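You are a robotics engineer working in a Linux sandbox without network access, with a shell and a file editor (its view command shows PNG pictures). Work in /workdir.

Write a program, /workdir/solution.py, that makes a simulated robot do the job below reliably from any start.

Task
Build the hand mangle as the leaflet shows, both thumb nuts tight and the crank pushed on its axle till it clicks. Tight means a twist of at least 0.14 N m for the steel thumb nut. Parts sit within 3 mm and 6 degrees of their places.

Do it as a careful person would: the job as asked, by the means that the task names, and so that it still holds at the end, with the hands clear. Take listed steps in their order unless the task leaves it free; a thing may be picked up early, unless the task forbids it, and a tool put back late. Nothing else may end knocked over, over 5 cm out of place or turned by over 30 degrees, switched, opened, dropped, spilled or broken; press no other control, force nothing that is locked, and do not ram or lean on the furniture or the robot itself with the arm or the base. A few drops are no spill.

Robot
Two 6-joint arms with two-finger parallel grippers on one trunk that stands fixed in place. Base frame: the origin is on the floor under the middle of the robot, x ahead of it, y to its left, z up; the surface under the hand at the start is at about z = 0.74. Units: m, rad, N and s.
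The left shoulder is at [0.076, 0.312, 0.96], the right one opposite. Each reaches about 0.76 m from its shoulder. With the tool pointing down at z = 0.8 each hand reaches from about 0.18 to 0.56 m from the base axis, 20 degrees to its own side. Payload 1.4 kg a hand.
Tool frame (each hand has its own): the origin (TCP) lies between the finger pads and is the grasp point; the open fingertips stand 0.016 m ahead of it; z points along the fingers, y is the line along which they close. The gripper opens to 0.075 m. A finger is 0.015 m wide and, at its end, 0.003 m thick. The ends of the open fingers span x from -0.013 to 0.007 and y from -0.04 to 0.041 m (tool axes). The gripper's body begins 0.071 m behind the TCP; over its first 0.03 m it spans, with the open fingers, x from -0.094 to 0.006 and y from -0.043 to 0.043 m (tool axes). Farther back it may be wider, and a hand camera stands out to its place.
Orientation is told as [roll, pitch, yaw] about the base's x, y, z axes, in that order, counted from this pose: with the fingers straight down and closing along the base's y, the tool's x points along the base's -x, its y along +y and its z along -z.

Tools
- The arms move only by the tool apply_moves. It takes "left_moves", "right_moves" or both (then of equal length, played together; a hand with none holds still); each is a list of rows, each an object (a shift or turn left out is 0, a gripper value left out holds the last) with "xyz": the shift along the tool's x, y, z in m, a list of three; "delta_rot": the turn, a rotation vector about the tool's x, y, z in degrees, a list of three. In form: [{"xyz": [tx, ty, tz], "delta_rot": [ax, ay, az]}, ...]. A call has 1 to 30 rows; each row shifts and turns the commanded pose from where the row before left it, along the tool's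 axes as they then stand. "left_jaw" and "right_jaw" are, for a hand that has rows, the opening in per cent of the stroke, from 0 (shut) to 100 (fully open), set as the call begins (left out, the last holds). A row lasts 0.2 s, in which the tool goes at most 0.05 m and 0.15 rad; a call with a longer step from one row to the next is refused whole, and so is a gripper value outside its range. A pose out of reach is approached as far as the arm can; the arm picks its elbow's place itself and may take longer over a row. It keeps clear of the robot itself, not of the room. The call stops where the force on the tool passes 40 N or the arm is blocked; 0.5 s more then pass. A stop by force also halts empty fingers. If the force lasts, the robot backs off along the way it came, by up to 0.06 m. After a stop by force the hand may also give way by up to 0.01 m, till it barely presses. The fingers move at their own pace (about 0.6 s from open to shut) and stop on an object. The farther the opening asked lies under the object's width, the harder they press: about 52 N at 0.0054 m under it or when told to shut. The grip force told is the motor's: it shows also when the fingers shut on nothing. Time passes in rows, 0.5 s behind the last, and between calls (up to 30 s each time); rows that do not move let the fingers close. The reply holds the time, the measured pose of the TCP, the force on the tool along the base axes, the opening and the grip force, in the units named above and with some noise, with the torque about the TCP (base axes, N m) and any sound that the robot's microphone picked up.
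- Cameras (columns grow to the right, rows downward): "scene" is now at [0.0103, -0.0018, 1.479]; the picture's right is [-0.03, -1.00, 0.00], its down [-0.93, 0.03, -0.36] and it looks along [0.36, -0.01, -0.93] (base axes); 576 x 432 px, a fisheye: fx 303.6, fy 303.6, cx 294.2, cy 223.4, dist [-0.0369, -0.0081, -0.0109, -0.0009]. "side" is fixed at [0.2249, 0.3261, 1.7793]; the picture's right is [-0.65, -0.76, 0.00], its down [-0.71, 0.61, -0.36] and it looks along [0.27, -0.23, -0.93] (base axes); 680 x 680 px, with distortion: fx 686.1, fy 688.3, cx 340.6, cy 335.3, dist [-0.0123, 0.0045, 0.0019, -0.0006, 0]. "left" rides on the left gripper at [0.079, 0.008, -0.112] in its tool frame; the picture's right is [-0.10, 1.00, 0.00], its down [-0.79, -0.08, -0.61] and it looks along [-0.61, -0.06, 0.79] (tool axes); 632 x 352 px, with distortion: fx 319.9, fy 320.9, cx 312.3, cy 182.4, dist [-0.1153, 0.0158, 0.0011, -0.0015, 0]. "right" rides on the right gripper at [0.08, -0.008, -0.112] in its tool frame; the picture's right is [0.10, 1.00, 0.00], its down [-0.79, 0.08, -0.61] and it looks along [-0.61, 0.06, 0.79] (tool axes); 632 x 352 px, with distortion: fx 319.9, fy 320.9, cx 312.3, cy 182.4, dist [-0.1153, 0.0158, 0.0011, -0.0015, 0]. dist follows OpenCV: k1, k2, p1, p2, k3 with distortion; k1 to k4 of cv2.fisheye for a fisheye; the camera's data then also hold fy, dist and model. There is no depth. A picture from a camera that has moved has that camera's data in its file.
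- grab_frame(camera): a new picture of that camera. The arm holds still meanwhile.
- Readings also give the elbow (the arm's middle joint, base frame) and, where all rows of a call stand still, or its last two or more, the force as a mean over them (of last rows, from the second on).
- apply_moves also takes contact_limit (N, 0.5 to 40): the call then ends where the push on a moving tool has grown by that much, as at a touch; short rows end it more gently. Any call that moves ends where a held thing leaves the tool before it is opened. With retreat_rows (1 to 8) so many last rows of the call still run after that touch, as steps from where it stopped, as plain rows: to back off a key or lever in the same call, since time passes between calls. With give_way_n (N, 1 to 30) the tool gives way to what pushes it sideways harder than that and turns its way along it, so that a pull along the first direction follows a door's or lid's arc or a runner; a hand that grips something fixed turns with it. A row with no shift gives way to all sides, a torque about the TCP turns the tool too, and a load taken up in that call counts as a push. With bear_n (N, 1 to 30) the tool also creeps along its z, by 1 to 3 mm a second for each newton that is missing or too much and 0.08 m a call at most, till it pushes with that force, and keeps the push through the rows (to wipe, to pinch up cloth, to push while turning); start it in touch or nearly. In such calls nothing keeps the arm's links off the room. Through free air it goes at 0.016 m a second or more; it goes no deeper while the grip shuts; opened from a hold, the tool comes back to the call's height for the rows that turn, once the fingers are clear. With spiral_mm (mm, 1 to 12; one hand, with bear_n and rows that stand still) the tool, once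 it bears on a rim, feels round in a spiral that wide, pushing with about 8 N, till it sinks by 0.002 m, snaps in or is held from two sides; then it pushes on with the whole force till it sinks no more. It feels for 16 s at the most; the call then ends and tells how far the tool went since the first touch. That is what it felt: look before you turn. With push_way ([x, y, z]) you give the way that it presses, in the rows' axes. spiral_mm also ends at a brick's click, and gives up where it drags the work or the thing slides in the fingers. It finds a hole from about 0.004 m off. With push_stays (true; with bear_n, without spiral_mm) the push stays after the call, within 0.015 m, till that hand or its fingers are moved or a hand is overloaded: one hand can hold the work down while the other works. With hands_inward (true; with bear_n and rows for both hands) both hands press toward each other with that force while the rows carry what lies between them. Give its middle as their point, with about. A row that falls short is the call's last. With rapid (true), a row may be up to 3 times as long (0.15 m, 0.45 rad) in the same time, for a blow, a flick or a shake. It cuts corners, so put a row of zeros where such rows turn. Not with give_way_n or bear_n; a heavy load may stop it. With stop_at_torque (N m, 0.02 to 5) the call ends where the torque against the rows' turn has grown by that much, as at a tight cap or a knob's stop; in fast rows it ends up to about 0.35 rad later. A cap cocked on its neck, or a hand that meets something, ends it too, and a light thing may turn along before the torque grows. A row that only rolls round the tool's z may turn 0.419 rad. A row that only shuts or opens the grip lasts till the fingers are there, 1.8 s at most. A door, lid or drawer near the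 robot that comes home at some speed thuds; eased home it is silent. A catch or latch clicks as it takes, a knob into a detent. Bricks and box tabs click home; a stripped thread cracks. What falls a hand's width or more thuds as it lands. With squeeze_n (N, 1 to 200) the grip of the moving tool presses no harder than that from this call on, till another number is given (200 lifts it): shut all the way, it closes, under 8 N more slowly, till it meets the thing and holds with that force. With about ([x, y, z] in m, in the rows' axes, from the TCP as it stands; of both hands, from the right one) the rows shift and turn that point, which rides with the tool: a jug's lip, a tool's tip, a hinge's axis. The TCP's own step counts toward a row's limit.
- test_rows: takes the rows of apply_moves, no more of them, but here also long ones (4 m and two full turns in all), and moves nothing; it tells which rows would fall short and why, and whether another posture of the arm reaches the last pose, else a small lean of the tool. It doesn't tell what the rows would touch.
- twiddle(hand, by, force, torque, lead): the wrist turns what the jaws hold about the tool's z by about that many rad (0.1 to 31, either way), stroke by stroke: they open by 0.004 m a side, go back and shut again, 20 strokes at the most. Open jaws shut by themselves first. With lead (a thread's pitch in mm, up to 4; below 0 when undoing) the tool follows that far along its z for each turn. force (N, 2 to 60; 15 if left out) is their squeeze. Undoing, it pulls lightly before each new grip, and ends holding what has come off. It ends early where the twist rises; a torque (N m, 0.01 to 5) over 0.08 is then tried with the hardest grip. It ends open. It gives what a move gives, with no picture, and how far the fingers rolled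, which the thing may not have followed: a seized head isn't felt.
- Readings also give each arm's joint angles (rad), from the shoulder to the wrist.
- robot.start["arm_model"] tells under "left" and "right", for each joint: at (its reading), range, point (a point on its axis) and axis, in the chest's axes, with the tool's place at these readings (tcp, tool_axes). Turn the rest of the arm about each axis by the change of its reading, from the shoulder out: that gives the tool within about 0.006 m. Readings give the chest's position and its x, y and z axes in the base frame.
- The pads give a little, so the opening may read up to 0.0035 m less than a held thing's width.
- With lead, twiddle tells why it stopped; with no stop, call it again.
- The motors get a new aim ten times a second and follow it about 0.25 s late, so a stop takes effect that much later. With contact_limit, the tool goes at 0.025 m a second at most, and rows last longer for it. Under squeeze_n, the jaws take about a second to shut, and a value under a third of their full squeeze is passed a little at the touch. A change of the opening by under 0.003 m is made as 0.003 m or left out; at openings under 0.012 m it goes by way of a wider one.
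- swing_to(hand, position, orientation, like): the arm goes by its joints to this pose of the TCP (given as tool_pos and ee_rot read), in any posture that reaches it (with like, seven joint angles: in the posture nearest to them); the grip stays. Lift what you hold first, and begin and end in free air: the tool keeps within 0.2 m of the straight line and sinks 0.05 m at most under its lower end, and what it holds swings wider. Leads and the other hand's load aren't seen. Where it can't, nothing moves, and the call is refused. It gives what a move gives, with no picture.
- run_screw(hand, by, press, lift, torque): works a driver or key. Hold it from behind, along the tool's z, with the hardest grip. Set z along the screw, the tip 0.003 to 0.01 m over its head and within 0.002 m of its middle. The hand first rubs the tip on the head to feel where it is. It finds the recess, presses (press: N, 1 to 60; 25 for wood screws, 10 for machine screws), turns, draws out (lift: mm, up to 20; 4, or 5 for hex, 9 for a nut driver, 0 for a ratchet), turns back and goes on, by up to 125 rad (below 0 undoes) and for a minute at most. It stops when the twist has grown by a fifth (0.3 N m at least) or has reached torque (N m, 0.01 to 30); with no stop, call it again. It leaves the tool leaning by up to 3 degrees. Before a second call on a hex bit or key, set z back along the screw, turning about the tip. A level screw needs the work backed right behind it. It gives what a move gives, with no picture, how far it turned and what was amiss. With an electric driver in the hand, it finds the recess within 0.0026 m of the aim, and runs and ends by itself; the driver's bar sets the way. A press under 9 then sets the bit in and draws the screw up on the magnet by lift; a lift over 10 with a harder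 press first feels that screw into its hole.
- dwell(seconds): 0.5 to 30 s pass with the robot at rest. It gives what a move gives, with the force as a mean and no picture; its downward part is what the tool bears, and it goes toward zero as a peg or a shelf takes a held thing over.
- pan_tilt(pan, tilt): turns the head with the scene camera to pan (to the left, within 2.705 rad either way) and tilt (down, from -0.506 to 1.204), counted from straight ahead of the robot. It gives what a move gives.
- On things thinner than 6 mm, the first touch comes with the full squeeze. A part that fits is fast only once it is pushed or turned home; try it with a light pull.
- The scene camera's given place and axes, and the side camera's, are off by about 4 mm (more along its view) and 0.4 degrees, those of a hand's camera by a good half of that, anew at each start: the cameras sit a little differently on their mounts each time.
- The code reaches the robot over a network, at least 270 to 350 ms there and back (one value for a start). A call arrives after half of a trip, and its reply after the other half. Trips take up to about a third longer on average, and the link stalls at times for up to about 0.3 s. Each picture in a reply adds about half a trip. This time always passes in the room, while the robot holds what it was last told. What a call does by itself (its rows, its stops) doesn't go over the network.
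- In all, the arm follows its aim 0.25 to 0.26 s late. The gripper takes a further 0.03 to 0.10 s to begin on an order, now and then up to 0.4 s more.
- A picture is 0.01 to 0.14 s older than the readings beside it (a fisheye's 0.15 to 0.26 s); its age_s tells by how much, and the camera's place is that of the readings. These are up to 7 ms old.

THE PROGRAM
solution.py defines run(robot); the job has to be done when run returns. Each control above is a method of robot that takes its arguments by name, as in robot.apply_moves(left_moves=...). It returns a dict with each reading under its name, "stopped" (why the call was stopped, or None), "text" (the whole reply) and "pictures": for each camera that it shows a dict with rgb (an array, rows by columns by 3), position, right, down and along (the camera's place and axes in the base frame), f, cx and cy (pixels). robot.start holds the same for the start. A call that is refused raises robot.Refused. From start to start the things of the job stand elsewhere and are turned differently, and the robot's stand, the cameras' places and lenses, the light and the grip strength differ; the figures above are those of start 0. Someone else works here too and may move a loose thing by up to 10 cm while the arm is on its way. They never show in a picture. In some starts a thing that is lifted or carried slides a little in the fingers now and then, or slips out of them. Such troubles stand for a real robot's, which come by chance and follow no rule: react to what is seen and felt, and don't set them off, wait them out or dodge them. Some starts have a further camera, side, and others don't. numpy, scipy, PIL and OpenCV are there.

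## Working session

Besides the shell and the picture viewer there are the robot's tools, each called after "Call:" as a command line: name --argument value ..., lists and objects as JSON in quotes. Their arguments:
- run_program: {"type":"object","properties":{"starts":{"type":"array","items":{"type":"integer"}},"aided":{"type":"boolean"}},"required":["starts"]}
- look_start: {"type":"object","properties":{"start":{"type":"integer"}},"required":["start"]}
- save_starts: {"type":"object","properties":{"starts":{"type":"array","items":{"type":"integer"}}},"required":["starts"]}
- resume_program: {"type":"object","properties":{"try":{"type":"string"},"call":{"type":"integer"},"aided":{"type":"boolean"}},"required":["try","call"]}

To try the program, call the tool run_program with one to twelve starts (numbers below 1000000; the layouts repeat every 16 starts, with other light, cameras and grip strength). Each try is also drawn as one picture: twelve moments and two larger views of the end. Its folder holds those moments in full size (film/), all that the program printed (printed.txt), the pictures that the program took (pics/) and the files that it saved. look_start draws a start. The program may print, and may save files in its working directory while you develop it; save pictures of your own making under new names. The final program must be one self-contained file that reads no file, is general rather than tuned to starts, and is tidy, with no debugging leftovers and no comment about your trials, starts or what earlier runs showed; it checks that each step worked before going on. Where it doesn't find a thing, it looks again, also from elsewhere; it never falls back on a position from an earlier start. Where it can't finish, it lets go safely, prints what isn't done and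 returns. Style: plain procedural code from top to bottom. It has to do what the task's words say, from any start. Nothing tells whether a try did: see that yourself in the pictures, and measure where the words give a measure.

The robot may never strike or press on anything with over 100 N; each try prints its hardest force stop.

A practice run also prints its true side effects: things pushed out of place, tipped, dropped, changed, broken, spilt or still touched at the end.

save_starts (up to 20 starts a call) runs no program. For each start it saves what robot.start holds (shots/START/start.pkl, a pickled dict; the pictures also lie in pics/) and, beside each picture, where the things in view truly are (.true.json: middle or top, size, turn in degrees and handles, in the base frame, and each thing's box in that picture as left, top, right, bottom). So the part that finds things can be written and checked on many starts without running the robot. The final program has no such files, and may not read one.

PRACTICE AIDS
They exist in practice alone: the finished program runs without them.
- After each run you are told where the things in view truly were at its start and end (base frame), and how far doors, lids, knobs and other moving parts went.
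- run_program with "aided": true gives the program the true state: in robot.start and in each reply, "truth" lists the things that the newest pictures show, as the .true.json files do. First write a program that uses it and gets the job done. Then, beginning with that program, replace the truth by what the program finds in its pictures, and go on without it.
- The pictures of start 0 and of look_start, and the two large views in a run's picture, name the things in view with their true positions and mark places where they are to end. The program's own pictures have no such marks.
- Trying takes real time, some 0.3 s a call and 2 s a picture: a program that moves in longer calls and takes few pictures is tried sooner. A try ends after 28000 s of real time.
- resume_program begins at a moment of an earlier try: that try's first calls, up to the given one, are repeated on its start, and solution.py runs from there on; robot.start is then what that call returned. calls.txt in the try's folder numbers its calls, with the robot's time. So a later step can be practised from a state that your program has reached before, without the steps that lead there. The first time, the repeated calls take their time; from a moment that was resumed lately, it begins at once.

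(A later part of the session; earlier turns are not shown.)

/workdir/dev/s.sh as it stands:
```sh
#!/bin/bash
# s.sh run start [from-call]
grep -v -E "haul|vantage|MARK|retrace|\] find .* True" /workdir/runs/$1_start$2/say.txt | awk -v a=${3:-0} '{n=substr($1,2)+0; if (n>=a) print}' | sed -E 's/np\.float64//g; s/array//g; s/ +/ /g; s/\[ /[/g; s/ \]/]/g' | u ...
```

```bash
cd /workdir && sed -i 's/| uniq -f2/| sed -E "s\/ \\(the readings.*|; the commanded.*\/\/; s\/est-true\/e\/; s\/lined \\[0. 0. 0.\\]\/lined\/" | uniq -f2/' dev/s.sh; dev/s.sh 015 7 126 | grep -v "push\|poke\|pick True" | cut -c1-150
```

```text
[126 312s] DRAG True 5.689418019424138 [424.9 26.5 751.8 -0. 0. -109.3] [424. 25.1 751.]
[127 312s] PLAN 0 pan right score 0.88 w 56 drop 0.003 lean 10 10
[148 365s] lined [-0.3 -0.1 9.8] 0.4 [0.6, 0.64] true [0.2 -2.1 41.] yaw 84.0 tilt 0 e [-0.4 2. -0.2]
[150 371s] sink 4.3 [0.4 2.2 3.4] 2.2
[156 381s] lined [0.9 0. 0.] [1.4 0.3 11.7] 1.6 [0.61, 0.63] true [1.1 -1. 43.] yaw 84.0 tilt 0 e [0.4 1. -0.3]
[158 386s] sink 0.8 [2.3 1.7 3.8] 3.2
[169 409s] does not sit pan 6.5 [1.5 3.4 33.4] true [2. 0.1 34.] yaw 83.0 tilt 5 e [-0.5 3.2 -0.6]
[169 409s] RELEASE pan False False true [2. 0.1 34.] yaw 83.0 tilt 5 e [-0.5 3.2 -0.6]
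[169 409s] PLAN 0 pan left score 1.00 w 56 drop 0.003 lean 11 10
[195 473s] lined [0.2 -0.4 11.4] 0.5 [0.5, 0.7] true [-0.6 -4.2 44.] yaw 84.0 tilt 1 e [0.7 3.5 -1.6]
[198 481s] sink -3.9 [-1.4 -0.7 -0.9] 1.6
[203 486s] RELEASE pan True 0.9 true [0.4 -4.1 34.] yaw 83.0 tilt 2 e [-0. 3.8 -2.9]
[203 486s] PLAN 1 frame_1 left score 1.27 w 16 drop 0.0 lean 10 10
[224 540s] lined [-0.3 0.1 142.8] 0.3 [0.72, 0.84] true [0. 95.4 211.] yaw -97.0 tilt 0 e [-0.2 1.3 0.8]
[231 556s] sink 0.7 [0.6 -0.1 0.7] 0.6
[236 561s] RELEASE frame_1 True 0.5 true [1. 95.5 69.] yaw -96.0 tilt 0 e [-0.8 1. 0.1]
[236 561s] PLAN 2 frame_2 left score 1.24 w 16 drop 0.0 lean 30 30
[251 601s] lined [0.6 -0.3 143.2] 0.8 [0.86, 0.85] true [-0.7 -98.7 212.] yaw 83.0 tilt 0 e [1.2 1.1 0.2]
[260 620s] sink -1.0 [0.1 0.5 -1.] 0.6
[265 625s] RELEASE frame_2 True 0.8 true [-1.8 -97.8 69.] yaw 83.0 tilt 0 e [1.4 0.7 -0.]
[265 625s] PLAN 3 lower_bearing_2 left score 1.09 w 26 drop 0.0 lean 40 40
[285 676s] lined [0.2 0.2 78.3] 0.3 [0.88, 0.72] true [1. 95.5 131.] yaw 84.0 tilt 0 e [-0.6 1.3 0.6]
[289 686s] sink 0.1 [0.5 -0.2 0.1] 0.6
[294 692s] RELEASE lower_bearing_2 True 0.6 true [1. 95.5 53.] yaw 84.0 tilt 0 e [-0.4 1.4 0.5]
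[294 692s] PLAN 4 lower_bearing_1 right score 0.89 w 26 drop 0.0 lean 0 0
[315 745s] lined [0.9 -0.3 77.7] 0.9 [0.81, 0.53] true [-0.7 -98.7 131.] yaw 83.0 tilt 0 e [1. 1.3 0.]
[319 755s] sink -0.0 [-0.8 0.6 -0.] 1.0
[324 762s] RELEASE lower_bearing_1 True 1.2 true [-2.7 -98.9 53.] yaw 84.0 tilt 0 e [1.7 1.2 0.2]
[324 762s] PLAN 5 lower_roller left score 1.28 w 34 drop 0.0 lean 10 14
[352 834s] lined [0. -0.1 63.4] 0.2 [0.88, 0.76] true [-0.7 -3.2 128.] yaw 173.0 tilt 90 e [0.5 3.2 -0.1]
[355 842s] sink 0.5 [-0.3 0.1 0.5] 0.3
[360 847s] RELEASE lower_roller True 0.8 true [-0.8 -2.2 64.] yaw 173.0 tilt 90 e [0.5 2.2 0.3]
[360 847s] PLAN 6 upper_roller left score 0.92 w 34 drop 0.0 lean 20 44
[380 900s] lined [0.1 -0. 28.3] 0.3 [0.91, 0.76] true [-0.5 -14.2 127.] yaw -6.0 tilt 90 e [0.5 2.7 -0.2]
[383 906s] sink 0.9 [0.5 0.5 0.5] 0.9
[388 911s] RELEASE upper_roller True 2.5 true [0.5 -14.1 98.] yaw -7.0 tilt 90 e [0.4 0.6 0.3]
[388 911s] PLAN 7 upper_bearing_1 left score 1.05 w 26 drop 0.007 lean 0 0
[399 940s] room 1.0 true [0.5 -14.1 98.] yaw -7.0 tilt 90 e [0.3 -0.4 0.4]
[423 996s] lined [0.2 -0.9 20.5] 1.0 [0.68, 0.65] true [1.1 94.6 134.] yaw 83.0 tilt 0 e [-0.9 1.4 0.7]
[425 1000s] sink 8.9 [-0.8 -0.2 15.] 0.9
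[431 1012s] lined [-0.3 0.6 0.] [-0.4 -0.1 19.2] 0.5 [0.69, 0.65] true [0. 95.4 133.] yaw 83.0 tilt 0 e [-0.5 1.3 0.4]
[433 1017s] sink 0.1 [-0.5 -1.5 7.1] 1.6
[438 1022s] RELEASE upper_bearing_1 True 0.6 true [0.1 94.4 114.] yaw 84.0 tilt 3 e [-0.5 2.5 0.1]
[438 1022s] PLAN 8 upper_bearing_2 right score 1.04 w 26 drop 0.007 lean 10 10
[450 1050s] room -1.0 true [0.7 -16.1 98.] yaw -7.0 tilt 90 e [-0.1 5.3 0.3]
[477 1115s] lined [-0.7 0.3 21.8] 0.8 [0.75, 0.68] true [-2.7 -98.9 136.] yaw 83.0 tilt 0 e [1. 1.6 0.1]
[479 1120s] sink 11.9 [-1. 0.2 14.9] 1.1
[491 1141s] lined [0.6 -0.3 0.] [-0.4 0.3 21.2] 0.5 [0.78, 0.74] true [-2.7 -98.9 135.] yaw 84.0 tilt 0 e [1.4 1.7 0.5]
[493 1146s] sink 12.2 [-1. 0.2 15.2] 1.0
[498 1154s] lined [0.9 -0.6 0.] [1.3 -0.3 20.3] 1.4 [0.78, 0.7] true [-0.7 -98.7 134.] yaw 83.0 tilt 0 e [1.1 1. 0.5]
[500 1159s] sink -0.2 [0.5 -0.6 3.8] 0.9
[505 1164s] RELEASE upper_bearing_2 True 1.3 true [-1.6 -99.8 114.] yaw 83.0 tilt 3 e [0.8 1.9 0.3]
[505 1164s] PLAN 9 buffer_1 right score 0.95 w 20 drop 0.0 lean 41 40
[521 1208s] lined [0.3 -0.7 14.5] 0.8 [0.31, 0.37] true [1.1 94.6 143.] yaw 31.0 tilt 1 e [-0.4 2.1 -1.5]
[523 1214s] sink -1.7 [-1.1 -2. -1.7] 2.3
[528 1219s] RELEASE buffer_1 True 0.9 true [0.1 94.4 128.] yaw 31.0 tilt 1 e [-0.5 2. -0.3]
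[528 1219s] PLAN 10 buffer_2 right score 0.33 w 20 drop 0.0 lean 29 40
[528 1219s] STAGE buffer_2 [-204.9 -271.2 8.2] up [0. 0.2 1.] ('right', 5.9, ([-104., -330., 0.]), ([0., 0., 1.]), 29, 30)
[532 1234s] come_to failed buffer_2 [-204.4 -271.9 8.1]
[532 1234s] pick False o 34.3
[532 1234s] PLAN 10 buffer_2 right score 0.60 w 20 drop 0.0 lean 29 40
[535 1243s] come_to failed buffer_2 [-203.2 -270.9 8.2]
[535 1243s] pick False o 34.3
[535 1243s] PLAN 10 buffer_2 right score -5.22 w 20 drop 0.0 lean 35 40
[535 1243s] STAGE buffer_2 [-203.2 -270.9 8.2] up [-0. 0.2 1.] None
[535 1243s] PLAN 10 buffer_2 right score -5.22 w 20 drop 0.0 lean 35 40
[535 1243s] STAGE buffer_2 [-203.2 -270.9 8.2] up [-0. 0.2 1.] None
[535 1243s] GAVE UP 10
[535 1243s] PLAN 12 nut_1 left score -5.90 w 24 drop 0.008 lean 0 0
[535 1243s] STAGE nut_1 [-65. -203.1 8.6] up [-0. 0. 1.] ('right', 6.5, ([-168., -170., 0.]), ([0., 0., 1.]), 0, 0)
[551 1284s] laid [-167.7 -170. 8.5] true [-169.2 -169.7 8.] yaw 9.0 tilt 0 e [1.5 -0.3 0.5]
[551 1284s] PLAN 12 nut_1 left score 1.15 w 24 drop 0.008 lean 0 0
[568 1333s] lined [0.3 1. 20.4] 1.0 [0.79, 0.79] true [18.1 95.3 178.] yaw 174.0 tilt 1 e [-0.3 2.3 -0.1]
[570 1337s] sink 3.4 [-1.3 1.5 10.5] 2.0
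[574 1345s] lined [-0.3 -0.6 0.] [-0.1 -0.8 14.6] 0.8 [0.79, 0.79] true [17.3 93.2 172.] yaw 174.0 tilt 0 e [-0. 2.3 0.1]
[576 1349s] sink 3.5 [-1.2 -0.3 10.5] 1.2
[585 1370s] lined [-1.2 0.3 0.] [-0.6 0.3 18.2] 0.7 [0.79, 0.79] true [17.2 94.2 176.] yaw 174.0 tilt 1 e [-0.5 2. -0.3]
[588 1376s] sink 2.6 [-2.2 0.9 9.6] 2.4
[593 1387s] lined [1.5 -0.3 0.] [1.5 0.2 15.1] 1.5 [0.79, 0.8] true [19.2 94.4 173.] yaw 174.0 tilt 0 e [-0.3 2. -0.4]
[595 1392s] sink 3.0 [2.6 1.3 10.] 2.9
[598 1396s] lined [-1.5 -0.6 0.] [-1.7 -0.4 12.4] 1.7 [0.8, 0.79] true [16.3 93.1 171.] yaw 174.0 tilt 1 e [-0.7 2.4 -1.1]
[600 1400s] sink 3.0 [-2.1 0.5 10.1] 2.2
[603 1405s] lined [0.9 -1.5 0.] [0.5 -1.4 16.9] 1.5 [0.79, 0.8] true [18.4 92.3 175.] yaw 174.0 tilt 1 e [-0.6 2.1 -0.6]
[606 1411s] sink 2.8 [0.1 -1.1 9.9] 1.1
[609 1416s] lined [-0.9 1.8 0.] [-1.2 1.5 11.3] 2.0 [0.8, 0.81] true [16.1 95.1 170.] yaw 174.0 tilt 1 e [0.1 3.1 -1.2]
[612 1422s] sink 2.4 [-1.2 0.9 9.4] 1.5
[613 1423s] wind -1 roll 1.90 [-0.9 0.1 17.9]
[614 1426s] wind 1 roll 0.66 [0.1 0.7 14.2]
[618 1431s] RELEASE nut_1 True 1.2 true [18.1 95.3 164.] yaw 118.0 tilt 0 e [-0.3 1.6 -0.3]
[618 1431s] PLAN 13 nut_2 right score 1.15 w 24 drop 0.008 lean 0 0
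[624 1452s] Stopped in come_to off course
[628 1458s] freed
[628 1458s] PLAN 13 nut_2 right score 1.15 w 24 drop 0.008 lean 0 0
[631 1462s] Stopped in come_to off course
[635 1468s] freed
[635 1468s] PLAN 13 nut_2 right score 1.15 w 24 drop 0.008 lean 0 0
[655 1509s] lined [-0.2 0.2 15.4] 0.3 [0.7, 0.53] true [-18.8 -98.6 173.] yaw -63.0 tilt 1 e [1.1 1.8 -0.1]
[657 1514s] sink 3.1 [-1.3 -0.8 10.2] 1.6
[661 1519s] lined [0.6 -0.6 0.] [0.8 -0.7 16.2] 1.1 [0.7, 0.41] true [-17.7 -99.5 173.] yaw -64.0 tilt 0 e [1. 1.8 0.8]
[662 1522s] sink -1.2 [0.2 -0.1 6.8] 0.2
[663 1524s] wind -1 roll -1.79 [1.3 -1.5 14.5]
[665 1527s] wind 1 roll -1.09 [0.7 -1.8 14.]
[670 1532s] RELEASE nut_2 True 1.3 true [-18.8 -98.6 164.] yaw -1.0 tilt 0 e [0.6 1.5 -0.1]
[671 1541s] Stopped in tighten off course
[675 1547s] freed
[681 1636s] twiddle ['fingers rolled: 19.024', 'strokes: 7'] [0.4569, 0.1131, 0.9068] [0.0, 0.0, -0.04]
[685 1640s] TIGHTEN nut_1 False true [10.5 111.5 161.] yaw 122.0 tilt 0 e [5.8 -17.5 -4.2] true [-190. -10. 15.] yaw -101.0 tilt 0 est-true [-1.9 0.6 
[694 1668s] twiddle ['fingers rolled: 0.0', 'strokes: 0', 'stopped: the jaws are shut, and hold nothing'] [0.3952, -0.0775, 0.9271] [0.0, 0.01, -0.01]
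[694 1668s] STOPPED twiddle the jaws are shut, and hold nothing
[698 1673s] TIGHTEN nut_2 True true [10.5 111.5 161.] yaw 122.0 tilt 0 e [-28.7 -209. 2.7] true [-190. -10. 15.] yaw -101.0 tilt 0 est-true [-1.9 0.9 
[706 1756s] twiddle ['fingers rolled: 15.882', 'strokes: 6'] [0.4566, 0.1132, 0.9047] [-0.04, 0.08, 0.01]
[710 1761s] TIGHTEN nut_1 False true [10.5 111.5 159.] yaw -32.0 tilt 0 e [5.9 -17.5 -3.9] true [-190. -10. 15.] yaw -101.0 tilt 0 est-true [-2. 0.8 -
[717 1795s] twiddle ['fingers rolled: 2.583', 'strokes: 3', 'stopped: the twist at the wrist rose to the torque asked for'] [0.4497, 0.1183, 0.9256] [
[717 1795s] STOPPED twiddle the twist at the wrist rose to the torque asked for
[721 1799s] TIGHTEN nut_1 True true [10.5 111.5 158.] yaw -159.0 tilt 0 e [7.5 -13.2 3.] true [-190. -10. 15.] yaw -101.0 tilt 0 est-true [-1.9 0.8 -0
[729 1824s] twiddle ['fingers rolled: 0.0', 'strokes: 0', 'stopped: the jaws are shut, and hold nothing'] [0.3936, -0.0756, 0.9278] [0.01, -0.01, 0.01
[729 1824s] STOPPED twiddle the jaws are shut, and hold nothing
[733 1829s] TIGHTEN nut_2 True true [10.5 111.5 158.] yaw -159.0 tilt 0 e [-29. -208.7 5.4] true [-190. -10. 15.] yaw -101.0 tilt 0 est-true [-1.9 1. 
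[733 1829s] PLAN 14 apron right score -6.11 w 40 drop 0.0 lean 80 50
[733 1829s] STAGE apron [-138.8 -134.5 13.4] up [1. -0. 0.3] None
[733 1829s] PLAN 14 apron right score -6.11 w 40 drop 0.0 lean 80 50
[733 1829s] STAGE apron [-138.8 -134.5 13.4] up [1. -0. 0.3] None
[733 1829s] PLAN 14 apron right score -6.11 w 40 drop 0.0 lean 80 50
[733 1829s] STAGE apron [-138.8 -134.5 13.4] up [1. -0. 0.3] None
[733 1829s] PLAN 14 apron right score -6.11 w 40 drop 0.0 lean 80 50
[733 1829s] STAGE apron [-138.8 -134.5 13.4] up [1. -0. 0.3] None
[733 1829s] GAVE UP 14
[733 1829s] PLAN 15 crank right score 1.08 w 7 drop 0.008 lean 20 50
[754 1880s] lined [-0.1 -27.1 0.4] 0.5 [0.71, 0.64] true [-12.6 -163. 84.] yaw 173.0 tilt 90 e [-13.8 -11.5 -0.2]
[756 1885s] sink -0.9 [-0.4 -7.1 0.2] 0.5
[767 1910s] RELEASE crank True 2.2 true [22.3 -137.8 64.] yaw 40.0 tilt 101 e [-13.5 -16.3 0.8]
[787 1960s] HEARD snap
[792 1970s] PRESS False
[812 2013s] STOPPED apply_moves stopped in row 3 (right hand): the force on the tool passed its limit at 41 N
[812 2013s] Stopped in play_together stopped in row 3 (right hand): the force on the tool passed its limit at 41 N
[815 2018s] crank true [18.8 -135.5 69.] yaw -6.0 tilt 90 e [-8.8 -18.5 -3.8] true [2.9 4.1 98.] yaw -6.0 tilt 90 est-true [-1.2 -15.2 0.3]
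[822 2030s] freed
[853 2102s] STOPPED apply_moves stopped in row 5 (right hand): the arm was blocked
[853 2102s] Stopped in play_together stopped in row 5 (right hand): the arm was blocked
[860 2113s] freed
[885 2169s] STOPPED apply_moves stopped in row 5 (right hand): the arm was blocked
[885 2169s] Stopped in play_together stopped in row 5 (right hand): the arm was blocked
[892 2180s] freed
```

```bash
cd /workdir && dev/s.sh 015 1 116 | grep -v "push\|poke\|pick True" | cut -c1-150
```

```text
[116 288s] DRAG True 6.851555401254386 [424.8 25.8 751. -0. 0. -117.3] [427.8 23.8 751.]
[117 288s] PLAN 0 pan right score 1.02 w 56 drop 0.003 lean 10 10
[139 344s] lined [0. -0.7 9.9] 0.9 [0.56, 0.7] true [-0.9 1.1 41.] yaw 83.0 tilt 0 e [1.1 -1.7 -0.1]
[141 349s] sink -3.1 [-0.6 -1.8 -0.1] 2.1
[146 354s] RELEASE pan True 2.1 true [-0.8 0.1 31.] yaw 83.0 tilt 0 e [0.7 -0. -1.1]
[146 354s] PLAN 1 frame_1 left score 1.27 w 16 drop 0.0 lean 20 20
[168 412s] lined [-0.8 0.4 142.1] 1.0 [0.78, 0.8] true [-0.9 98.9 211.] yaw -96.0 tilt 0 e [0.4 -1.3 0.1]
[170 416s] sink 138.0 [-2.9 0.6 137.] 3.0
[175 424s] lined [0.6 -0.3 0.] [0.5 -0.2 142.4] 0.6 [0.81, 0.83] true [0.3 98. 211.] yaw -96.0 tilt 0 e [0.4 -0.7 0.4]
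[181 438s] sink 0.1 [-0.5 0. 0.1] 0.5
[186 444s] RELEASE frame_1 True 1.1 true [-0.7 97.9 69.] yaw -96.0 tilt 0 e [1.2 -0.4 0.2]
[186 444s] PLAN 2 frame_2 left score 1.24 w 16 drop 0.0 lean 30 30
[201 483s] lined [-0.3 -0.3 142.3] 0.5 [0.75, 0.9] true [-1. -96.6 211.] yaw 83.0 tilt 0 e [0.7 -0.3 0.3]
[207 497s] sink 0.0 [-0.2 -0.2 0.] 0.4
[212 502s] RELEASE frame_2 True 0.6 true [-1. -96.6 69.] yaw 82.0 tilt 0 e [1.1 -0.3 0.2]
[212 502s] PLAN 3 lower_bearing_2 right score 1.12 w 26 drop 0.0 lean 40 40
[228 545s] lined [0.3 -0.4 73.2] 0.5 [0.88, 0.77] true [0.3 98. 126.] yaw -97.0 tilt 1 e [0.6 -1.1 0.5]
[235 560s] sink -0.6 [-2.6 -1.7 -0.6] 3.2
[240 566s] RELEASE lower_bearing_2 True 1.3 true [-1.6 96.8 53.] yaw -97.0 tilt 0 e [0.6 -0.8 0.4]
[240 566s] PLAN 4 lower_bearing_1 right score 0.83 w 26 drop 0.0 lean 0 0
[259 614s] lined [-0.1 -0.6 76.5] 0.7 [0.78, 0.68] true [-1. -96.6 129.] yaw 83.0 tilt 0 e [0.6 -1.3 0.8]
[263 623s] sink -0.1 [-0.2 0.5 -0.1] 0.5
[268 630s] RELEASE lower_bearing_1 True 0.9 true [-1.2 -95.6 53.] yaw 83.0 tilt 0 e [0.9 -1.9 0.]
[268 630s] PLAN 5 lower_roller left score 1.28 w 34 drop 0.0 lean 10 14
[284 672s] lined [0.2 0.2 62.7] 0.5 [0.85, 0.71] true [-0.8 0.1 127.] yaw 173.0 tilt 90 e [0.3 -0.3 0.2]
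[293 690s] sink 7.3 [-0.8 1.4 5.4] 1.9
[299 700s] sink 0.8 [-0.6 1.6 -0.1] 2.0
[304 704s] RELEASE lower_roller True 1.5 true [-1.1 2.1 64.] yaw 173.0 tilt 90 e [0.9 -1.3 -0.]
[304 704s] PLAN 6 upper_roller left score 1.14 w 34 drop 0.0 lean 10 22
[319 744s] lined [0.1 0. 29.] 0.2 [0.92, 0.71] true [-0.6 -9.9 127.] yaw -7.0 tilt 90 e [0.3 -1.5 0.5]
[331 767s] sink 6.9 [-0.4 3.4 5.] 4.0
[342 784s] sink 7.3 [0. 3.2 5.4] 3.6
[356 807s] sink 7.0 [0.2 3.4 5.1] 3.7
[365 824s] lined [0.6 -0.9 0.] [-0. -1.4 29.8] 1.4 [0.86, 0.7] true [0.6 -11.8 128.] yaw -7.0 tilt 90 e [0. -1.2 0.3]
[374 841s] sink 7.5 [0.5 2.1 5.6] 2.8
[385 859s] sink 7.5 [0.6 3.1 5.6] 3.6
[399 882s] sink 8.6 [-0.6 3.4 6.7] 4.0
[404 890s] lined [-0.6 0.9 0.] [-0.1 1.3 30.2] 1.4 [0.85, 0.67] true [0.3 -8.8 129.] yaw -7.0 tilt 90 e [0.2 -1.3 -0.3]
[412 906s] sink 8.6 [-0.9 4.6 6.7] 5.2
[423 924s] sink 8.0 [0.3 3.3 6.1] 3.7
[434 942s] sink 9.3 [-0.4 2.8 7.4] 3.5
[444 961s] lined [-1.5 0. 0.] [-2.3 0.1 29.6] 2.4 [0.94, 0.65] true [-2.5 -11.2 128.] yaw -7.0 tilt 90 e [0.7 0. 0.2]
[455 982s] sink 8.4 [-1.1 3.3 6.5] 4.1
[466 1000s] sink 9.1 [-0.4 2.2 7.2] 3.0
[477 1017s] sink 8.8 [0.7 3.4 6.9] 3.8
[482 1026s] lined [1.5 0. 0.] [1. 0.5 28.9] 1.2 [0.84, 0.7] true [1.5 -10.7 127.] yaw -8.0 tilt 90 e [0. -0.4 0.4]
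[494 1049s] sink 9.5 [0.8 3.8 7.6] 4.0
[505 1067s] sink 10.5 [-1.2 2. 8.6] 3.1
[516 1084s] sink 10.2 [-0.5 2.3 8.3] 3.1
[521 1093s] lined [1.5 -0.9 0.] [1.5 -0.3 29.6] 1.5 [0.87, 0.69] true [1.5 -10.7 128.] yaw -8.0 tilt 90 e [0.5 -1.1 0.1]
[530 1110s] sink 10.1 [0.5 3.3 8.2] 3.7
[541 1128s] sink 9.3 [-0.3 3.2 7.4] 3.8
[552 1146s] sink 10.0 [-1. 2.8 8.] 3.6
[561 1162s] lined [-1.2 -0.3 0.] [-1.1 0. 29.2] 1.3 [0.93, 0.67] true [-1.5 -11. 128.] yaw -8.0 tilt 90 e [0.8 -0.5 -0.3]
[570 1179s] sink 9.6 [-0.3 3.5 7.7] 4.0
[581 1197s] sink 10.1 [-0.7 2.8 8.1] 3.6
[592 1214s] sink 10.2 [-0.5 3.6 8.3] 4.2
[598 1226s] lined [-1.2 1.8 0.] [-0.7 2.2 30.] 2.3 [0.87, 0.6] true [-0.7 -8.9 128.] yaw -8.0 tilt 90 e [0.1 -0.5 0.5]
[610 1250s] sink 10.7 [0.3 4.4 8.7] 4.7
[621 1267s] sink 11.0 [-0.8 4. 9.1] 4.5
[632 1285s] sink 10.9 [0.1 4. 9.] 4.3
[633 1287s] Stopped in try_step does not go in
[644 1310s] laid [-76.9 276.5 16.7] true [-77. 275.9 17.] yaw -97.0 tilt 90 e [0.1 0.6 -0.3]
[644 1310s] freed
[644 1310s] PLAN 6 upper_roller left score 1.16 w 34 drop 0.0 lean 10 31
[667 1361s] lined [-0.2 -0.3 29.5] 0.4 [0.93, 0.81] true [-0.2 -12.9 128.] yaw -8.0 tilt 90 e [0.1 0.6 -0.1]
[669 1365s] sink 0.3 [0.3 -0.9 0.3] 1.1
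[674 1370s] RELEASE upper_roller True 2.1 true [-0.2 -12.9 98.] yaw -8.0 tilt 90 e [-0.3 -0.8 0.5]
[674 1370s] PLAN 7 upper_bearing_2 left score 1.05 w 26 drop 0.007 lean 0 0
[685 1399s] room 1.0 true [-0.2 -12.9 98.] yaw -8.0 tilt 90 e [-0.4 -1.1 0.5]
[699 1430s] lined [0.3 -0. 20.8] 0.3 [0.7, 0.69] true [2.4 97.2 135.] yaw 82.0 tilt 0 e [0.5 -0.2 0.]
[701 1434s] sink 9.4 [-0.2 0.1 15.4] 0.3
[705 1439s] lined [-0.9 0. 0.] [-0.5 -0.3 23.9] 0.6 [0.67, 0.61] true [1.5 96.1 138.] yaw 82.0 tilt 0 e [0.5 0.8 0.1]
[707 1443s] sink 9.1 [-2.6 0.2 15.2] 2.7
[716 1459s] lined [0. 1.5 0.] [-0.5 1.4 19.2] 1.6 [0.75, 0.62] true [2.2 98.2 133.] yaw 82.0 tilt 0 e [-0.3 0.3 0.5]
[718 1463s] sink 9.0 [-1. 2.4 15.1] 2.7
[732 1489s] lined [1.2 -0.9 0.] [1.2 -1.7 19.1] 2.2 [0.7, 0.67] true [3.7 94.4 133.] yaw 82.0 tilt 0 e [-0.1 1. 0.4]
[734 1494s] sink 9.1 [-1.3 -2. 15.1] 2.5
[739 1502s] lined [1.5 0.6 0.] [1.2 0.6 20.9] 1.4 [0.69, 0.71] true [3.4 97.4 135.] yaw 82.0 tilt 0 e [0.2 0.2 0.1]
[741 1506s] sink -5.4 [-0.2 0.2 1.6] 0.4
[746 1512s] RELEASE upper_bearing_2 True 0.6 true [2.4 97.2 114.] yaw 81.0 tilt 3 e [-0.6 0.1 0.2]
[746 1512s] PLAN 8 upper_bearing_1 right score -6.11 w 26 drop 0.0 lean 100 10
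[746 1512s] STAGE upper_bearing_1 [-200.9 -265.6 13.2] up [-1. -0. -0.] ('left', 5.1, ([-84. , 207.1, 13.]), ([1., 0., -0.]), 50, 50)
[761 1552s] laid [-72.8 217.2 13.] true [-71.9 218.1 13.] yaw 113.0 tilt 90 e [-0.9 -0.9 0.]
[761 1552s] PLAN 8 upper_bearing_1 left score 0.52 w 26 drop 0.007 lean 20 70
[772 1580s] room -1.0 true [0.9 -13.8 98.] yaw -8.0 tilt 90 e [-0.7 3.6 0.6]
[776 1591s] come_to failed upper_bearing_1 False
[776 1591s] pick False o 40.0
[781 1602s] PLAN 8 upper_bearing_1 left score 0.62 w 26 drop 0.007 lean 20 70
[791 1627s] room -1.0 true [0.4 -9.8 98.] yaw -8.0 tilt 90 e [-0. -0.3 0.4]
[809 1670s] lined [-0.2 0.7 22.2] 0.7 [0.68, 0.68] true [-3. -96.9 136.] yaw 82.0 tilt 1 e [0.4 0.4 0.4]
[811 1675s] sink -1.7 [1.4 2.3 5.3] 2.8
[816 1679s] RELEASE upper_bearing_1 True 1.1 true [-1.9 -97.7 114.] yaw 82.0 tilt 1 e [-0.7 0.5 0.1]
[816 1679s] PLAN 9 buffer_2 left score 1.20 w 20 drop 0.0 lean 2 0
[834 1734s] lined [-0.6 -0.4 15.8] 0.7 [0.39, 0.68] true [1.4 97.1 142.] yaw -76.0 tilt 8 e [0.8 0.4 0.8]
[836 1739s] sink 7.6 [-5.4 0.9 6.7] 5.5
[849 1764s] lined [0.6 0.3 0.] [0.4 -0.3 14.9] 0.5 [0.42, 0.14] true [-0.7 97.9 147.] yaw -76.0 tilt 4 e [3.8 -0.2 -5.1]
[852 1772s] sink 0.9 [5. -0.1 0.4] 5.0
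[864 1801s] does not sit buffer_2 3.6 [3.7 96.6 128.7] true [3.5 96.4 129.] yaw -76.0 tilt 12 e [0.2 0.2 -0.3]
[864 1801s] RELEASE buffer_2 False False true [3.5 96.4 129.] yaw -76.0 tilt 12 e [0.2 0.2 -0.3]
[864 1801s] PLAN 9 buffer_2 left score 1.19 w 20 drop 0.0 lean 15 20
[885 1852s] lined [0.2 -0.4 15.] 0.4 [0.79, 0.74] true [3.4 97.4 142.] yaw -75.0 tilt 2 e [-0.3 0.1 0.]
[887 1857s] sink 14.6 [4.1 -0.4 13.6] 4.3
[906 1896s] lined [-0.6 0.6 0.] [0.9 -0. 15.6] 1.0 [0.71, 0.61] true [4.3 97.5 142.] yaw -75.0 tilt 4 e [-0.6 0.1 0.6]
[908 1901s] sink 12.6 [4.1 0.1 11.6] 4.2
[912 1906s] lined [-0.9 0.6 0.] [-0.9 0.2 15.9] 1.0 [0.59, 0.52] true [2.2 98.2 142.] yaw -76.0 tilt 8 e [-0.4 -0.1 0.9]
[914 1912s] sink 9.1 [2.6 -0.3 8.1] 2.7
[918 1916s] lined [0.3 1.5 0.] [0.5 0.9 16.5] 1.1 [0.49, 0.47] true [3.2 98.4 144.] yaw -77.0 tilt 20 e [0. 0.7 -0.5]
[920 1922s] sink 14.5 [2.7 0.9 13.5] 2.9
[939 1965s] lined [-0.6 -1.5 0.] [0.3 -1.8 13.3] 1.8 [0.44, 0.06] true [-3.6 96.5 140.] yaw -76.0 tilt 3 e [6.4 -0.4 0.3]
[941 1970s] sink -0.3 [-0.5 -0.5 -0.3] 0.8
[953 1998s] does not sit buffer_2 9.2 [-6.2 95.2 124.8] true [-5.5 95.3 124.] yaw -76.0 tilt 0 e [-0.8 -0.1 0.8]
[953 1998s] RELEASE buffer_2 False False true [-5.5 95.3 124.] yaw -76.0 tilt 0 e [-0.8 -0.1 0.8]
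[953 1998s] PLAN 9 buffer_2 left score 1.16 w 20 drop 0.0 lean 4 0
[968 2034s] lined [-0.3 0. 14.1] 0.3 [0.44, 0.5] true [3.2 98.4 140.] yaw -63.0 tilt 11 e [-0.8 -0.7 1.1]
[970 2039s] sink -0.4 [1.1 0.2 -0.4] 1.1
[980 2058s] RELEASE buffer_2 True 3.1 true [2.1 99.2 124.] yaw -62.0 tilt 0 e [-0.3 -0.5 0.9]
[980 2058s] PLAN 10 buffer_1 right score 1.19 w 20 drop 0.0 lean 0 0
[1000 2110s] lined [-0.7 -0.4 13.9] 0.8 [0.39, 0.86] true [-3.9 -98. 140.] yaw 61.0 tilt 1 e [0.1 -0.2 0.9]
[1005 2121s] sink -0.9 [-0.2 -0.4 -0.9] 0.5
[1010 2126s] RELEASE buffer_1 True 1.4 true [-1.9 -97.7 128.] yaw 60.0 tilt 1 e [-0.5 0. 0.2]
[1010 2126s] PLAN 11 bar right score 1.28 w 54 drop 0.0 lean 20 20
[1026 2167s] lined [0. 0.2 29.1] 0.2 [0.93, 0.88] true [1.2 0.4 171.] yaw -98.0 tilt 0 e [-1. -0.3 0.1]
[1030 2175s] sink 0.1 [-1.4 0.4 0.1] 1.9
[1042 2202s] does not sit bar 3.3 [-0.5 0.8 141.3] true [0.2 0.3 141.] yaw -98.0 tilt 1 e [-0.7 0.5 0.3]
[1042 2202s] RELEASE bar False False true [0.2 0.3 141.] yaw -98.0 tilt 1 e [-0.7 0.5 0.3]
[1042 2202s] PLAN 11 bar right score 1.28 w 54 drop 0.0 lean 19 20
[1062 2248s] lined [-0.3 0.6 29.] 1.0 [0.93, 0.9] true [0.2 0.3 171.] yaw -98.0 tilt 0 e [-0.4 0.3 -0.]
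[1064 2253s] sink 0.9 [-0.4 -0.5 0.9] 1.2
[1076 2279s] does not sit bar 3.3 [-0.1 -0.5 141.3] true [0.3 -0.7 141.] yaw -99.0 tilt 1 e [-0.4 0.2 0.3]
[1076 2279s] RELEASE bar False False true [0.3 -0.7 141.] yaw -99.0 tilt 1 e [-0.4 0.2 0.3]
[1076 2279s] PLAN 11 bar right score 1.28 w 54 drop 0.0 lean 19 20
[1095 2321s] lined [0.3 0.4 29.1] 0.8 [0.93, 0.89] true [1.2 0.4 171.] yaw -98.0 tilt 0 e [-0.8 -0.1 0.1]
[1098 2328s] sink 0.1 [-0.1 0.2 0.1] 0.4
[1108 2344s] RELEASE bar True 3.1 true [0.2 0.3 141.] yaw -98.0 tilt 1 e [-0.4 0.3 0.3]
[1108 2344s] PLAN 12 nut_2 left score 1.15 w 24 drop 0.008 lean 1 0
[1118 2381s] Stopped in try_step off course
[1130 2407s] laid [-170.1 -157.2 8.3] true [-170. -156.7 8.] yaw -33.0 tilt 0 e [-0.1 -0.5 0.3]
[1130 2407s] freed
[1130 2407s] PLAN 12 nut_2 left score 1.08 w 24 drop 0.008 lean 1 0
[1138 2433s] Stopped in try_step off course
[1150 2460s] laid [-168.5 -157.5 8.3] true [-168.9 -157.5 8.] yaw -32.0 tilt 0 e [0.4 0. 0.3]
[1150 2460s] freed
[1150 2460s] PLAN 12 nut_2 left score 1.08 w 24 drop 0.008 lean 1 0
[1159 2490s] Stopped in try_step off course
[1171 2515s] laid [-168.6 -155. 8.3] true [-168.2 -154.4 8.] yaw -32.0 tilt 0 e [-0.4 -0.5 0.3]
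[1171 2515s] freed
[1171 2515s] PLAN 12 nut_2 left score 1.07 w 24 drop 0.008 lean 1 0
[1181 2549s] Stopped in try_step off course
[1181 2549s] GAVE UP 12
[1193 2575s] laid [-170.1 -152.6 8.3] true [-170.5 -152.7 8.] yaw -31.0 tilt 0 e [0.4 0. 0.3]
[1193 2575s] freed
[1193 2575s] PLAN 13 nut_1 right score 1.17 w 24 drop 0.008 lean 1 0
[1206 2612s] lined [-0.4 0.1 14.9] 0.4 [0.67, 0.72] true [-19.1 -96.8 172.] yaw 125.0 tilt 1 e [-0.8 0.2 0.4]
[1207 2614s] sink -0.9 [-0.2 -0. 7.1] 0.2
[1208 2616s] wind -1 roll -1.85 [-1.6 0.1 14.6]
[1210 2625s] wind 1 roll 1.86 [1.3 -1.2 14.]
[1214 2630s] RELEASE nut_1 True 0.9 true [-19.1 -96.8 164.] yaw -96.0 tilt 0 e [-0.1 -0.4 -1.]
[1222 2720s] twiddle ['fingers rolled: 19.199', 'strokes: 7'] [0.4011, -0.0682, 0.9181] [-0.03, 0.0, 0.05]
[1223 2794s] twiddle ['fingers rolled: 13.718', 'strokes: 7'] [0.3951, -0.0687, 0.9173] [-0.01, -0.05, 0.02]
[1223 2794s] OUT OF TIME
```

```bash
cd /workdir && dev/s.sh 015 10 249 | grep -v "push\|poke\|pick True\|RELEASE .* True" | cut -c1-130 | awk 'NR<=150'
```

```text
[249 659s] DRAG True 4.415350586644774 [423.6 27.3 750.4 0. 0. -110.5] [423. 26.1 751.]
[250 659s] PLAN 0 pan right score 1.02 w 56 drop 0.003 lean 10 10
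[278 734s] lined [0. 0.4 11.9] 0.5 [0.58, 0.65] true [0.9 1. 43.] yaw 83.0 tilt 0 e [-0.8 -0.7 -0.1]
[280 739s] sink 2.4 [1.6 1.9 4.4] 2.7
[291 764s] does not sit pan 12.3 [3.2 -3.8 34.8] true [1.8 2.1 36.] yaw 84.0 tilt 5 e [1.4 -5.9 -1.2]
[291 764s] RELEASE pan False False true [1.8 2.1 36.] yaw 84.0 tilt 5 e [1.4 -5.9 -1.2]
[291 764s] PLAN 0 pan left score 1.00 w 56 drop 0.003 lean 14 10
[295 780s] come_to failed pan [1.8 4.5 34.7]
[295 780s] pick False o 69.8
[295 780s] PLAN 0 pan left score 1.00 w 56 drop 0.003 lean 14 10
[317 825s] lined [-0.1 0.6 12.3] 0.9 [0.61, 0.55] true [0.1 -1.1 44.] yaw 84.0 tilt 1 e [-0.2 1.5 -0.7]
[318 828s] sink -1.2 [0.7 -0.1 1.8] 1.1
[323 833s] PLAN 1 frame_1 left score 1.27 w 16 drop 0.0 lean 10 10
[349 898s] lined [-0.3 1. 141.8] 1.1 [0.77, 0.74] true [0.8 97.5 210.] yaw -96.0 tilt 0 e [-0.9 0.5 0.8]
[351 903s] sink 137.9 [-1.7 0.6 136.9] 1.9
[361 922s] lined [0.3 -0.6 0.] [0.8 -0.6 142.3] 1.0 [0.79, 0.7] true [1. 95.5 211.] yaw -96.0 tilt 0 e [-0.1 0.6 0.3]
[369 940s] sink -0.3 [-1.3 -0. -0.3] 1.3
[374 945s] PLAN 2 frame_2 left score 1.24 w 16 drop 0.0 lean 30 30
[399 1009s] lined [-0.6 0.3 141.8] 0.7 [0.82, 0.72] true [-0.8 -97.7 211.] yaw 83.0 tilt 0 e [0.2 0.9 -0.2]
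[405 1024s] sink 0.2 [-0.4 0.1 0.2] 0.5
[410 1029s] PLAN 3 lower_bearing_2 left score 0.95 w 26 drop 0.01 lean 30 30
[425 1070s] lined [0.5 -0.3 77.4] 0.7 [0.88, 0.54] true [0.9 96.5 130.] yaw -97.0 tilt 0 e [-1.2 0.3 0.8]
[428 1078s] sink -0.7 [-0.1 -0.2 9.3] 0.2
[433 1084s] PLAN 4 lower_bearing_1 right score 1.08 w 26 drop 0.0 lean 0 0
[453 1132s] lined [-0.3 0.8 80.5] 0.9 [0.73, 0.76] true [-1.9 -96.8 134.] yaw -96.0 tilt 0 e [0.8 0.5 -0.2]
[455 1138s] sink 73.0 [-1.2 -1.8 72.] 2.2
[461 1149s] lined [0.3 -0.6 0.] [0.2 -1.4 76.9] 1.4 [0.73, 0.74] true [-0.7 -98.7 130.] yaw -96.0 tilt 0 e [0.3 0.2 0.3]
[463 1154s] sink 72.5 [-1.4 -1.8 71.5] 2.3
[473 1174s] lined [0.9 0. 0.] [0.7 -0.6 77.9] 0.9 [0.73, 0.79] true [-0.7 -98.7 131.] yaw -96.0 tilt 1 e [0.6 0.9 0.2]
[477 1184s] sink 0.0 [0. 0. 0.] 0.1
[482 1190s] PLAN 5 lower_roller left score 1.28 w 34 drop 0.0 lean 10 14
[502 1241s] lined [-0.4 0.1 61.9] 0.6 [0.87, 0.62] true [-0.8 -2.2 126.] yaw 173.0 tilt 90 e [-0.2 1.8 0.4]
[512 1262s] sink 8.4 [-1.1 -0.9 6.5] 1.9
[520 1275s] sink 1.0 [-0.6 1.4 0.] 1.6
[525 1280s] PLAN 6 upper_roller left score 1.05 w 34 drop 0.0 lean 0 10
[549 1340s] lined [0.1 0.3 27.] 0.3 [0.77, 0.66] true [-0.8 -11.2 125.] yaw -6.0 tilt 90 e [0.4 -0.2 0.4]
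[557 1356s] sink 1.5 [-0.2 2.5 0.] 2.5
[562 1361s] PLAN 7 upper_bearing_1 left score 1.05 w 26 drop 0.007 lean 0 0
[573 1390s] room 1.0 true [0.9 -9. 98.] yaw -6.0 tilt 90 e [-0.8 -12.2 0.6]
[591 1434s] lined [-0.3 -0.5 19.6] 0.6 [0.74, 0.5] true [-0.1 96.4 134.] yaw 84.0 tilt 0 e [-0.8 0.4 -0.1]
[593 1440s] sink 9.1 [-1.3 -0.3 15.2] 1.3
[607 1470s] lined [0.3 0.6 0.] [0.2 0.8 21.8] 0.9 [0.66, 0.49] true [0.8 97.5 135.] yaw 84.0 tilt 0 e [-1.3 0.6 1.]
[609 1475s] sink 9.3 [-1.3 1. 15.3] 1.7
[613 1480s] lined [1.2 -0.6 0.] [1.3 -0.9 23.1] 1.6 [0.71, 0.58] true [1. 95.5 137.] yaw 84.0 tilt 0 e [-0.7 1.1 0.3]
[615 1486s] sink 9.0 [-1. -0.2 15.] 1.1
[627 1507s] lined [-1.2 0.6 0.] [-1.3 1. 21.6] 1.7 [0.76, 0.45] true [-1.2 97.3 135.] yaw 84.0 tilt 1 e [-1. 1. 0.8]
[629 1513s] sink 9.5 [-2.6 1.5 15.5] 3.0
[635 1525s] lined [-1.2 -0.9 0.] [-1.2 -0.2 22.6] 1.3 [0.71, 0.46] true [-1.1 96.3 136.] yaw 84.0 tilt 0 e [-0.9 0.8 0.9]
[637 1530s] sink 9.4 [-3. -0.1 15.4] 3.0
[656 1571s] lined [1.5 0.6 0.] [0.8 1. 20.6] 1.3 [0.68, 0.62] true [2.8 97.7 134.] yaw 84.0 tilt 1 e [-1. 0.4 0.9]
[658 1576s] sink 9.3 [1.1 0.9 15.3] 1.5
[674 1612s] lined [-0.3 -1.8 0.] [-1.1 -1.9 19.9] 2.2 [0.71, 0.57] true [-0.9 94.3 133.] yaw 84.0 tilt 0 e [-1.1 1.2 1.1]
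[676 1618s] sink 9.4 [-1.5 -1.9 15.5] 2.5
[681 1626s] lined [0.6 -1.8 0.] [0.6 -1.8 21.4] 2.0 [0.68, 0.52] true [1.1 94.6 135.] yaw 84.0 tilt 0 e [-1.4 0.9 0.7]
[683 1632s] sink 8.3 [-0.5 -2. 14.3] 2.1
[684 1633s] Stopped in try_step does not go in
[695 1656s] laid [-200.1 149.7 13.9] true [-198.8 150. 14.] yaw -6.0 tilt 0 e [-1.4 -0.2 -0.1]
[695 1656s] freed
[695 1656s] PLAN 7 upper_bearing_1 left score 1.02 w 26 drop 0.007 lean 0 0
[704 1678s] room 1.0 true [0.2 -11.1 98.] yaw -6.0 tilt 90 e [-0.1 -9.2 1.2]
[723 1725s] lined [0.5 -0.6 22.6] 0.8 [0.62, 0.48] true [1. 95.5 136.] yaw 84.0 tilt 0 e [-1.2 1. 0.8]
[725 1730s] sink 9.2 [-1.7 0.1 15.2] 1.7
[730 1738s] lined [-0.6 0.6 0.] [-0.8 0.2 23.6] 0.9 [0.6, 0.47] true [-1.1 96.3 137.] yaw 84.0 tilt 0 e [-0.3 1.1 0.8]
[732 1744s] sink 8.7 [-1.6 -0.3 14.8] 1.6
[741 1760s] lined [0.6 0.9 0.] [0.3 1.5 20.4] 1.6 [0.65, 0.48] true [0.8 97.5 134.] yaw 84.0 tilt 0 e [-1.2 1. 0.6]
[743 1766s] sink 7.9 [-1.1 2.1 14.] 2.4
[751 1779s] lined [-0.6 -1.2 0.] [-0.7 -1.5 22.2] 1.7 [0.6, 0.43] true [-0.9 94.3 136.] yaw 84.0 tilt 0 e [-0.6 1.3 0.4]
[753 1784s] sink 8.7 [-1.8 -1.5 14.8] 2.4
[769 1820s] lined [1.5 0.3 0.] [1.7 0.5 19.1] 1.8 [0.67, 0.58] true [1.9 96.6 133.] yaw 84.0 tilt 1 e [-0.9 0.8 0.4]
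[771 1825s] sink 9.1 [1.5 -0. 15.1] 1.5
[788 1859s] lined [-1.5 0.3 0.] [-1.6 1.1 21.] 2.1 [0.73, 0.56] true [-1.3 98.3 135.] yaw 84.0 tilt 1 e [-1. -0.4 0.2]
[790 1865s] sink 8.9 [-3. 0.9 15.] 3.2
[796 1876s] lined [1.2 -1.2 0.] [1.4 -0.6 24.] 1.5 [0.66, 0.59] true [2. 95.6 138.] yaw 84.0 tilt 0 e [-1.4 0.1 0.3]
[799 1884s] sink -1.1 [0.4 0.5 5.9] 0.6
[804 1889s] PLAN 8 upper_bearing_2 right score 0.90 w 26 drop 0.007 lean 10 10
[816 1918s] room -1.0 true [0.7 -16.1 98.] yaw -6.0 tilt 90 e [-1.4 4.1 1.2]
[832 1954s] lined [-0. 0.1 19.3] 0.1 [0.59, 0.69] true [-0.7 -98.7 133.] yaw -96.0 tilt 0 e [-0.1 0.6 0.6]
[834 1960s] sink 8.3 [1.2 0.7 14.3] 1.4
[843 1976s] lined [0.6 -0.9 0.] [0.1 -0.9 20.6] 0.9 [0.62, 0.75] true [-0.6 -99.7 134.] yaw -96.0 tilt 0 e [-0.2 0.2 0.9]
[845 1981s] sink 9.3 [-1.3 -2.6 15.3] 2.9
[855 2000s] lined [0. 1.2 0.] [-0.8 0.8 21.3] 1.2 [0.65, 0.72] true [-1.8 -97.8 135.] yaw -96.0 tilt 0 e [0.2 0.2 0.5]
[856 2003s] sink 1.0 [-0.6 1.1 8.] 1.3
[861 2008s] PLAN 9 buffer_1 left score 1.22 w 20 drop 0.0 lean 0 0
[881 2060s] lined [0.9 0.4 14.3] 1.0 [0.43, 0.75] true [0.9 96.5 141.] yaw 131.0 tilt 1 e [-0.4 1.3 0.3]
[883 2065s] sink 7.3 [-2.7 1.6 6.4] 3.3
[898 2097s] lined [-0.6 -0.3 0.] [-1.7 -0.3 12.1] 1.8 [0.41, 0.4] true [-6.1 95.8 147.] yaw 132.0 tilt 5 e [4. 1.3 -7.9]
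[900 2103s] sink 0.4 [0.6 -0.5 0.4] 0.8
[910 2120s] does not sit buffer_1 0.4 [-0.6 97.3 126.9] true [-86.2 74.3 9.] yaw 50.0 tilt 98 e [85.6 23. 117.9]
[910 2120s] RELEASE buffer_1 False False true [-86.2 74.3 9.] yaw 50.0 tilt 98 e [85.6 23. 117.9]
[910 2120s] PLAN 9 buffer_1 left score 1.25 w 20 drop 0.0 lean 0 0
[914 2137s] come_to failed buffer_1 False
[914 2137s] pick False o 33.9
[921 2154s] PLAN 9 buffer_1 right score 0.93 w 20 drop 0.0 lean 10 70
[943 2218s] lined [-0.4 -0.1 13.3] 0.5 [0.38, 0.69] true [0.9 96.5 140.] yaw -134.0 tilt 173 e [-1.6 0.7 0.3]
[945 2224s] sink 0.6 [0.5 0.6 0.6] 0.8
[950 2229s] PLAN 10 buffer_2 right score 1.20 w 20 drop 0.0 lean 0 0
[966 2273s] lined [0.4 -0.2 14.3] 0.5 [0.41, 0.93] true [-0.8 -97.7 141.] yaw 46.0 tilt 180 e [0.7 0.1 0.3]
[969 2281s] sink -1.5 [-1.3 -0.6 -1.5] 1.5
[974 2286s] PLAN 11 bar right score 1.28 w 54 drop 0.0 lean 20 20
[979 2301s] Stopped in come_to off course
[983 2306s] freed
[983 2306s] PLAN 11 bar right score 1.28 w 54 drop 0.0 lean 20 20
[988 2312s] Stopped in come_to off course
[992 2319s] freed
[992 2319s] PLAN 11 bar right score 1.28 w 54 drop 0.0 lean 20 20
[997 2326s] Stopped in come_to off course
[1001 2334s] freed
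[1001 2334s] PLAN 11 bar right score 1.28 w 54 drop 0.0 lean 20 20
[1022 2378s] lined [-0.4 -0.2 26.3] 0.6 [0.78, 0.89] true [0. -0.1 168.] yaw -96.0 tilt 0 e [-0.3 -0.1 0.3]
[1024 2383s] sink 0.8 [-0.1 -0.8 0.8] 0.8
[1029 2388s] PLAN 12 nut_2 left score 0.67 w 24 drop 0.008 lean 0 0
[1032 2401s] STOPPED apply_moves stopped in row 3 (left hand): the arm was blocked (arm near the robot's body)
[1032 2401s] Stopped in come_to stopped in row 3 (left hand): the arm was blocked (arm near the robot's body)
[1036 2408s] freed
[1036 2408s] PLAN 12 nut_2 left score 0.67 w 24 drop 0.008 lean 0 0
[1038 2410s] Stopped in come_to off course
[1042 2417s] freed
[1042 2417s] PLAN 12 nut_2 left score 0.67 w 24 drop 0.008 lean 0 0
[1044 2419s] Stopped in come_to off course
[1048 2426s] freed
[1048 2426s] PLAN 12 nut_2 left score 0.67 w 24 drop 0.008 lean 0 0
[1051 2430s] Stopped in come_to off course
[1051 2430s] GAVE UP 12
[1055 2436s] freed
[1055 2436s] PLAN 13 nut_1 right score -6.01 w 24 drop 0.0 lean 20 20
[1055 2436s] STAGE nut_1 [-200.7 -298.1 8.5] up [0. -0. 1.] ('left', 6.4, ([-104., -170., 0.]), ([0., 0., 1.]), 50, 50)
[1060 2447s] Stopped in come_to off course
[1064 2454s] freed
[1064 2454s] PLAN 13 nut_1 right score -6.01 w 24 drop 0.0 lean 20 20
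[1064 2454s] STAGE nut_1 [-200.6 -298.2 9.] up [-0. -0. 1.] ('left', 6.4, ([-104., -170., 0.]), ([0., 0., 1.]), 50, 50)
[1070 2465s] Stopped in come_to off course
[1074 2472s] freed
[1074 2472s] PLAN 13 nut_1 right score -6.01 w 24 drop 0.0 lean 20 20
[1074 2472s] STAGE nut_1 [-200.6 -298.2 8.9] up [0. -0. 1.] ('left', 6.4, ([-104., -170., 0.]), ([0., 0., 1.]), 50, 50)
[1080 2484s] Stopped in come_to off course
[1084 2490s] freed
[1084 2490s] PLAN 13 nut_1 right score -6.01 w 24 drop 0.0 lean 20 20
[1084 2490s] STAGE nut_1 [-200.6 -298.3 8.9] up [0. -0. 1.] ('left', 6.4, ([-104., -170., 0.]), ([0., 0., 1.]), 50, 50)
[1089 2498s] Stopped in come_to off course
[1089 2498s] GAVE UP 13
[1093 2504s] freed
[1093 2504s] PLAN 14 apron left score -5.27 w 40 drop 0.0 lean 59 36
[1093 2504s] STAGE apron [-75. -320.3 14.] up [1. -0. 0.3] None
[1093 2504s] PLAN 14 apron left score -5.27 w 40 drop 0.0 lean 59 36
[1093 2504s] STAGE apron [-75. -320.3 14.] up [1. -0. 0.3] None
[1093 2504s] PLAN 14 apron left score -5.27 w 40 drop 0.0 lean 59 36
[1093 2504s] STAGE apron [-75. -320.3 14.] up [1. -0. 0.3] None
[1093 2504s] PLAN 14 apron left score -5.27 w 40 drop 0.0 lean 59 36
[1093 2504s] STAGE apron [-75. -320.3 14.] up [1. -0. 0.3] None
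[1093 2504s] GAVE UP 14
```

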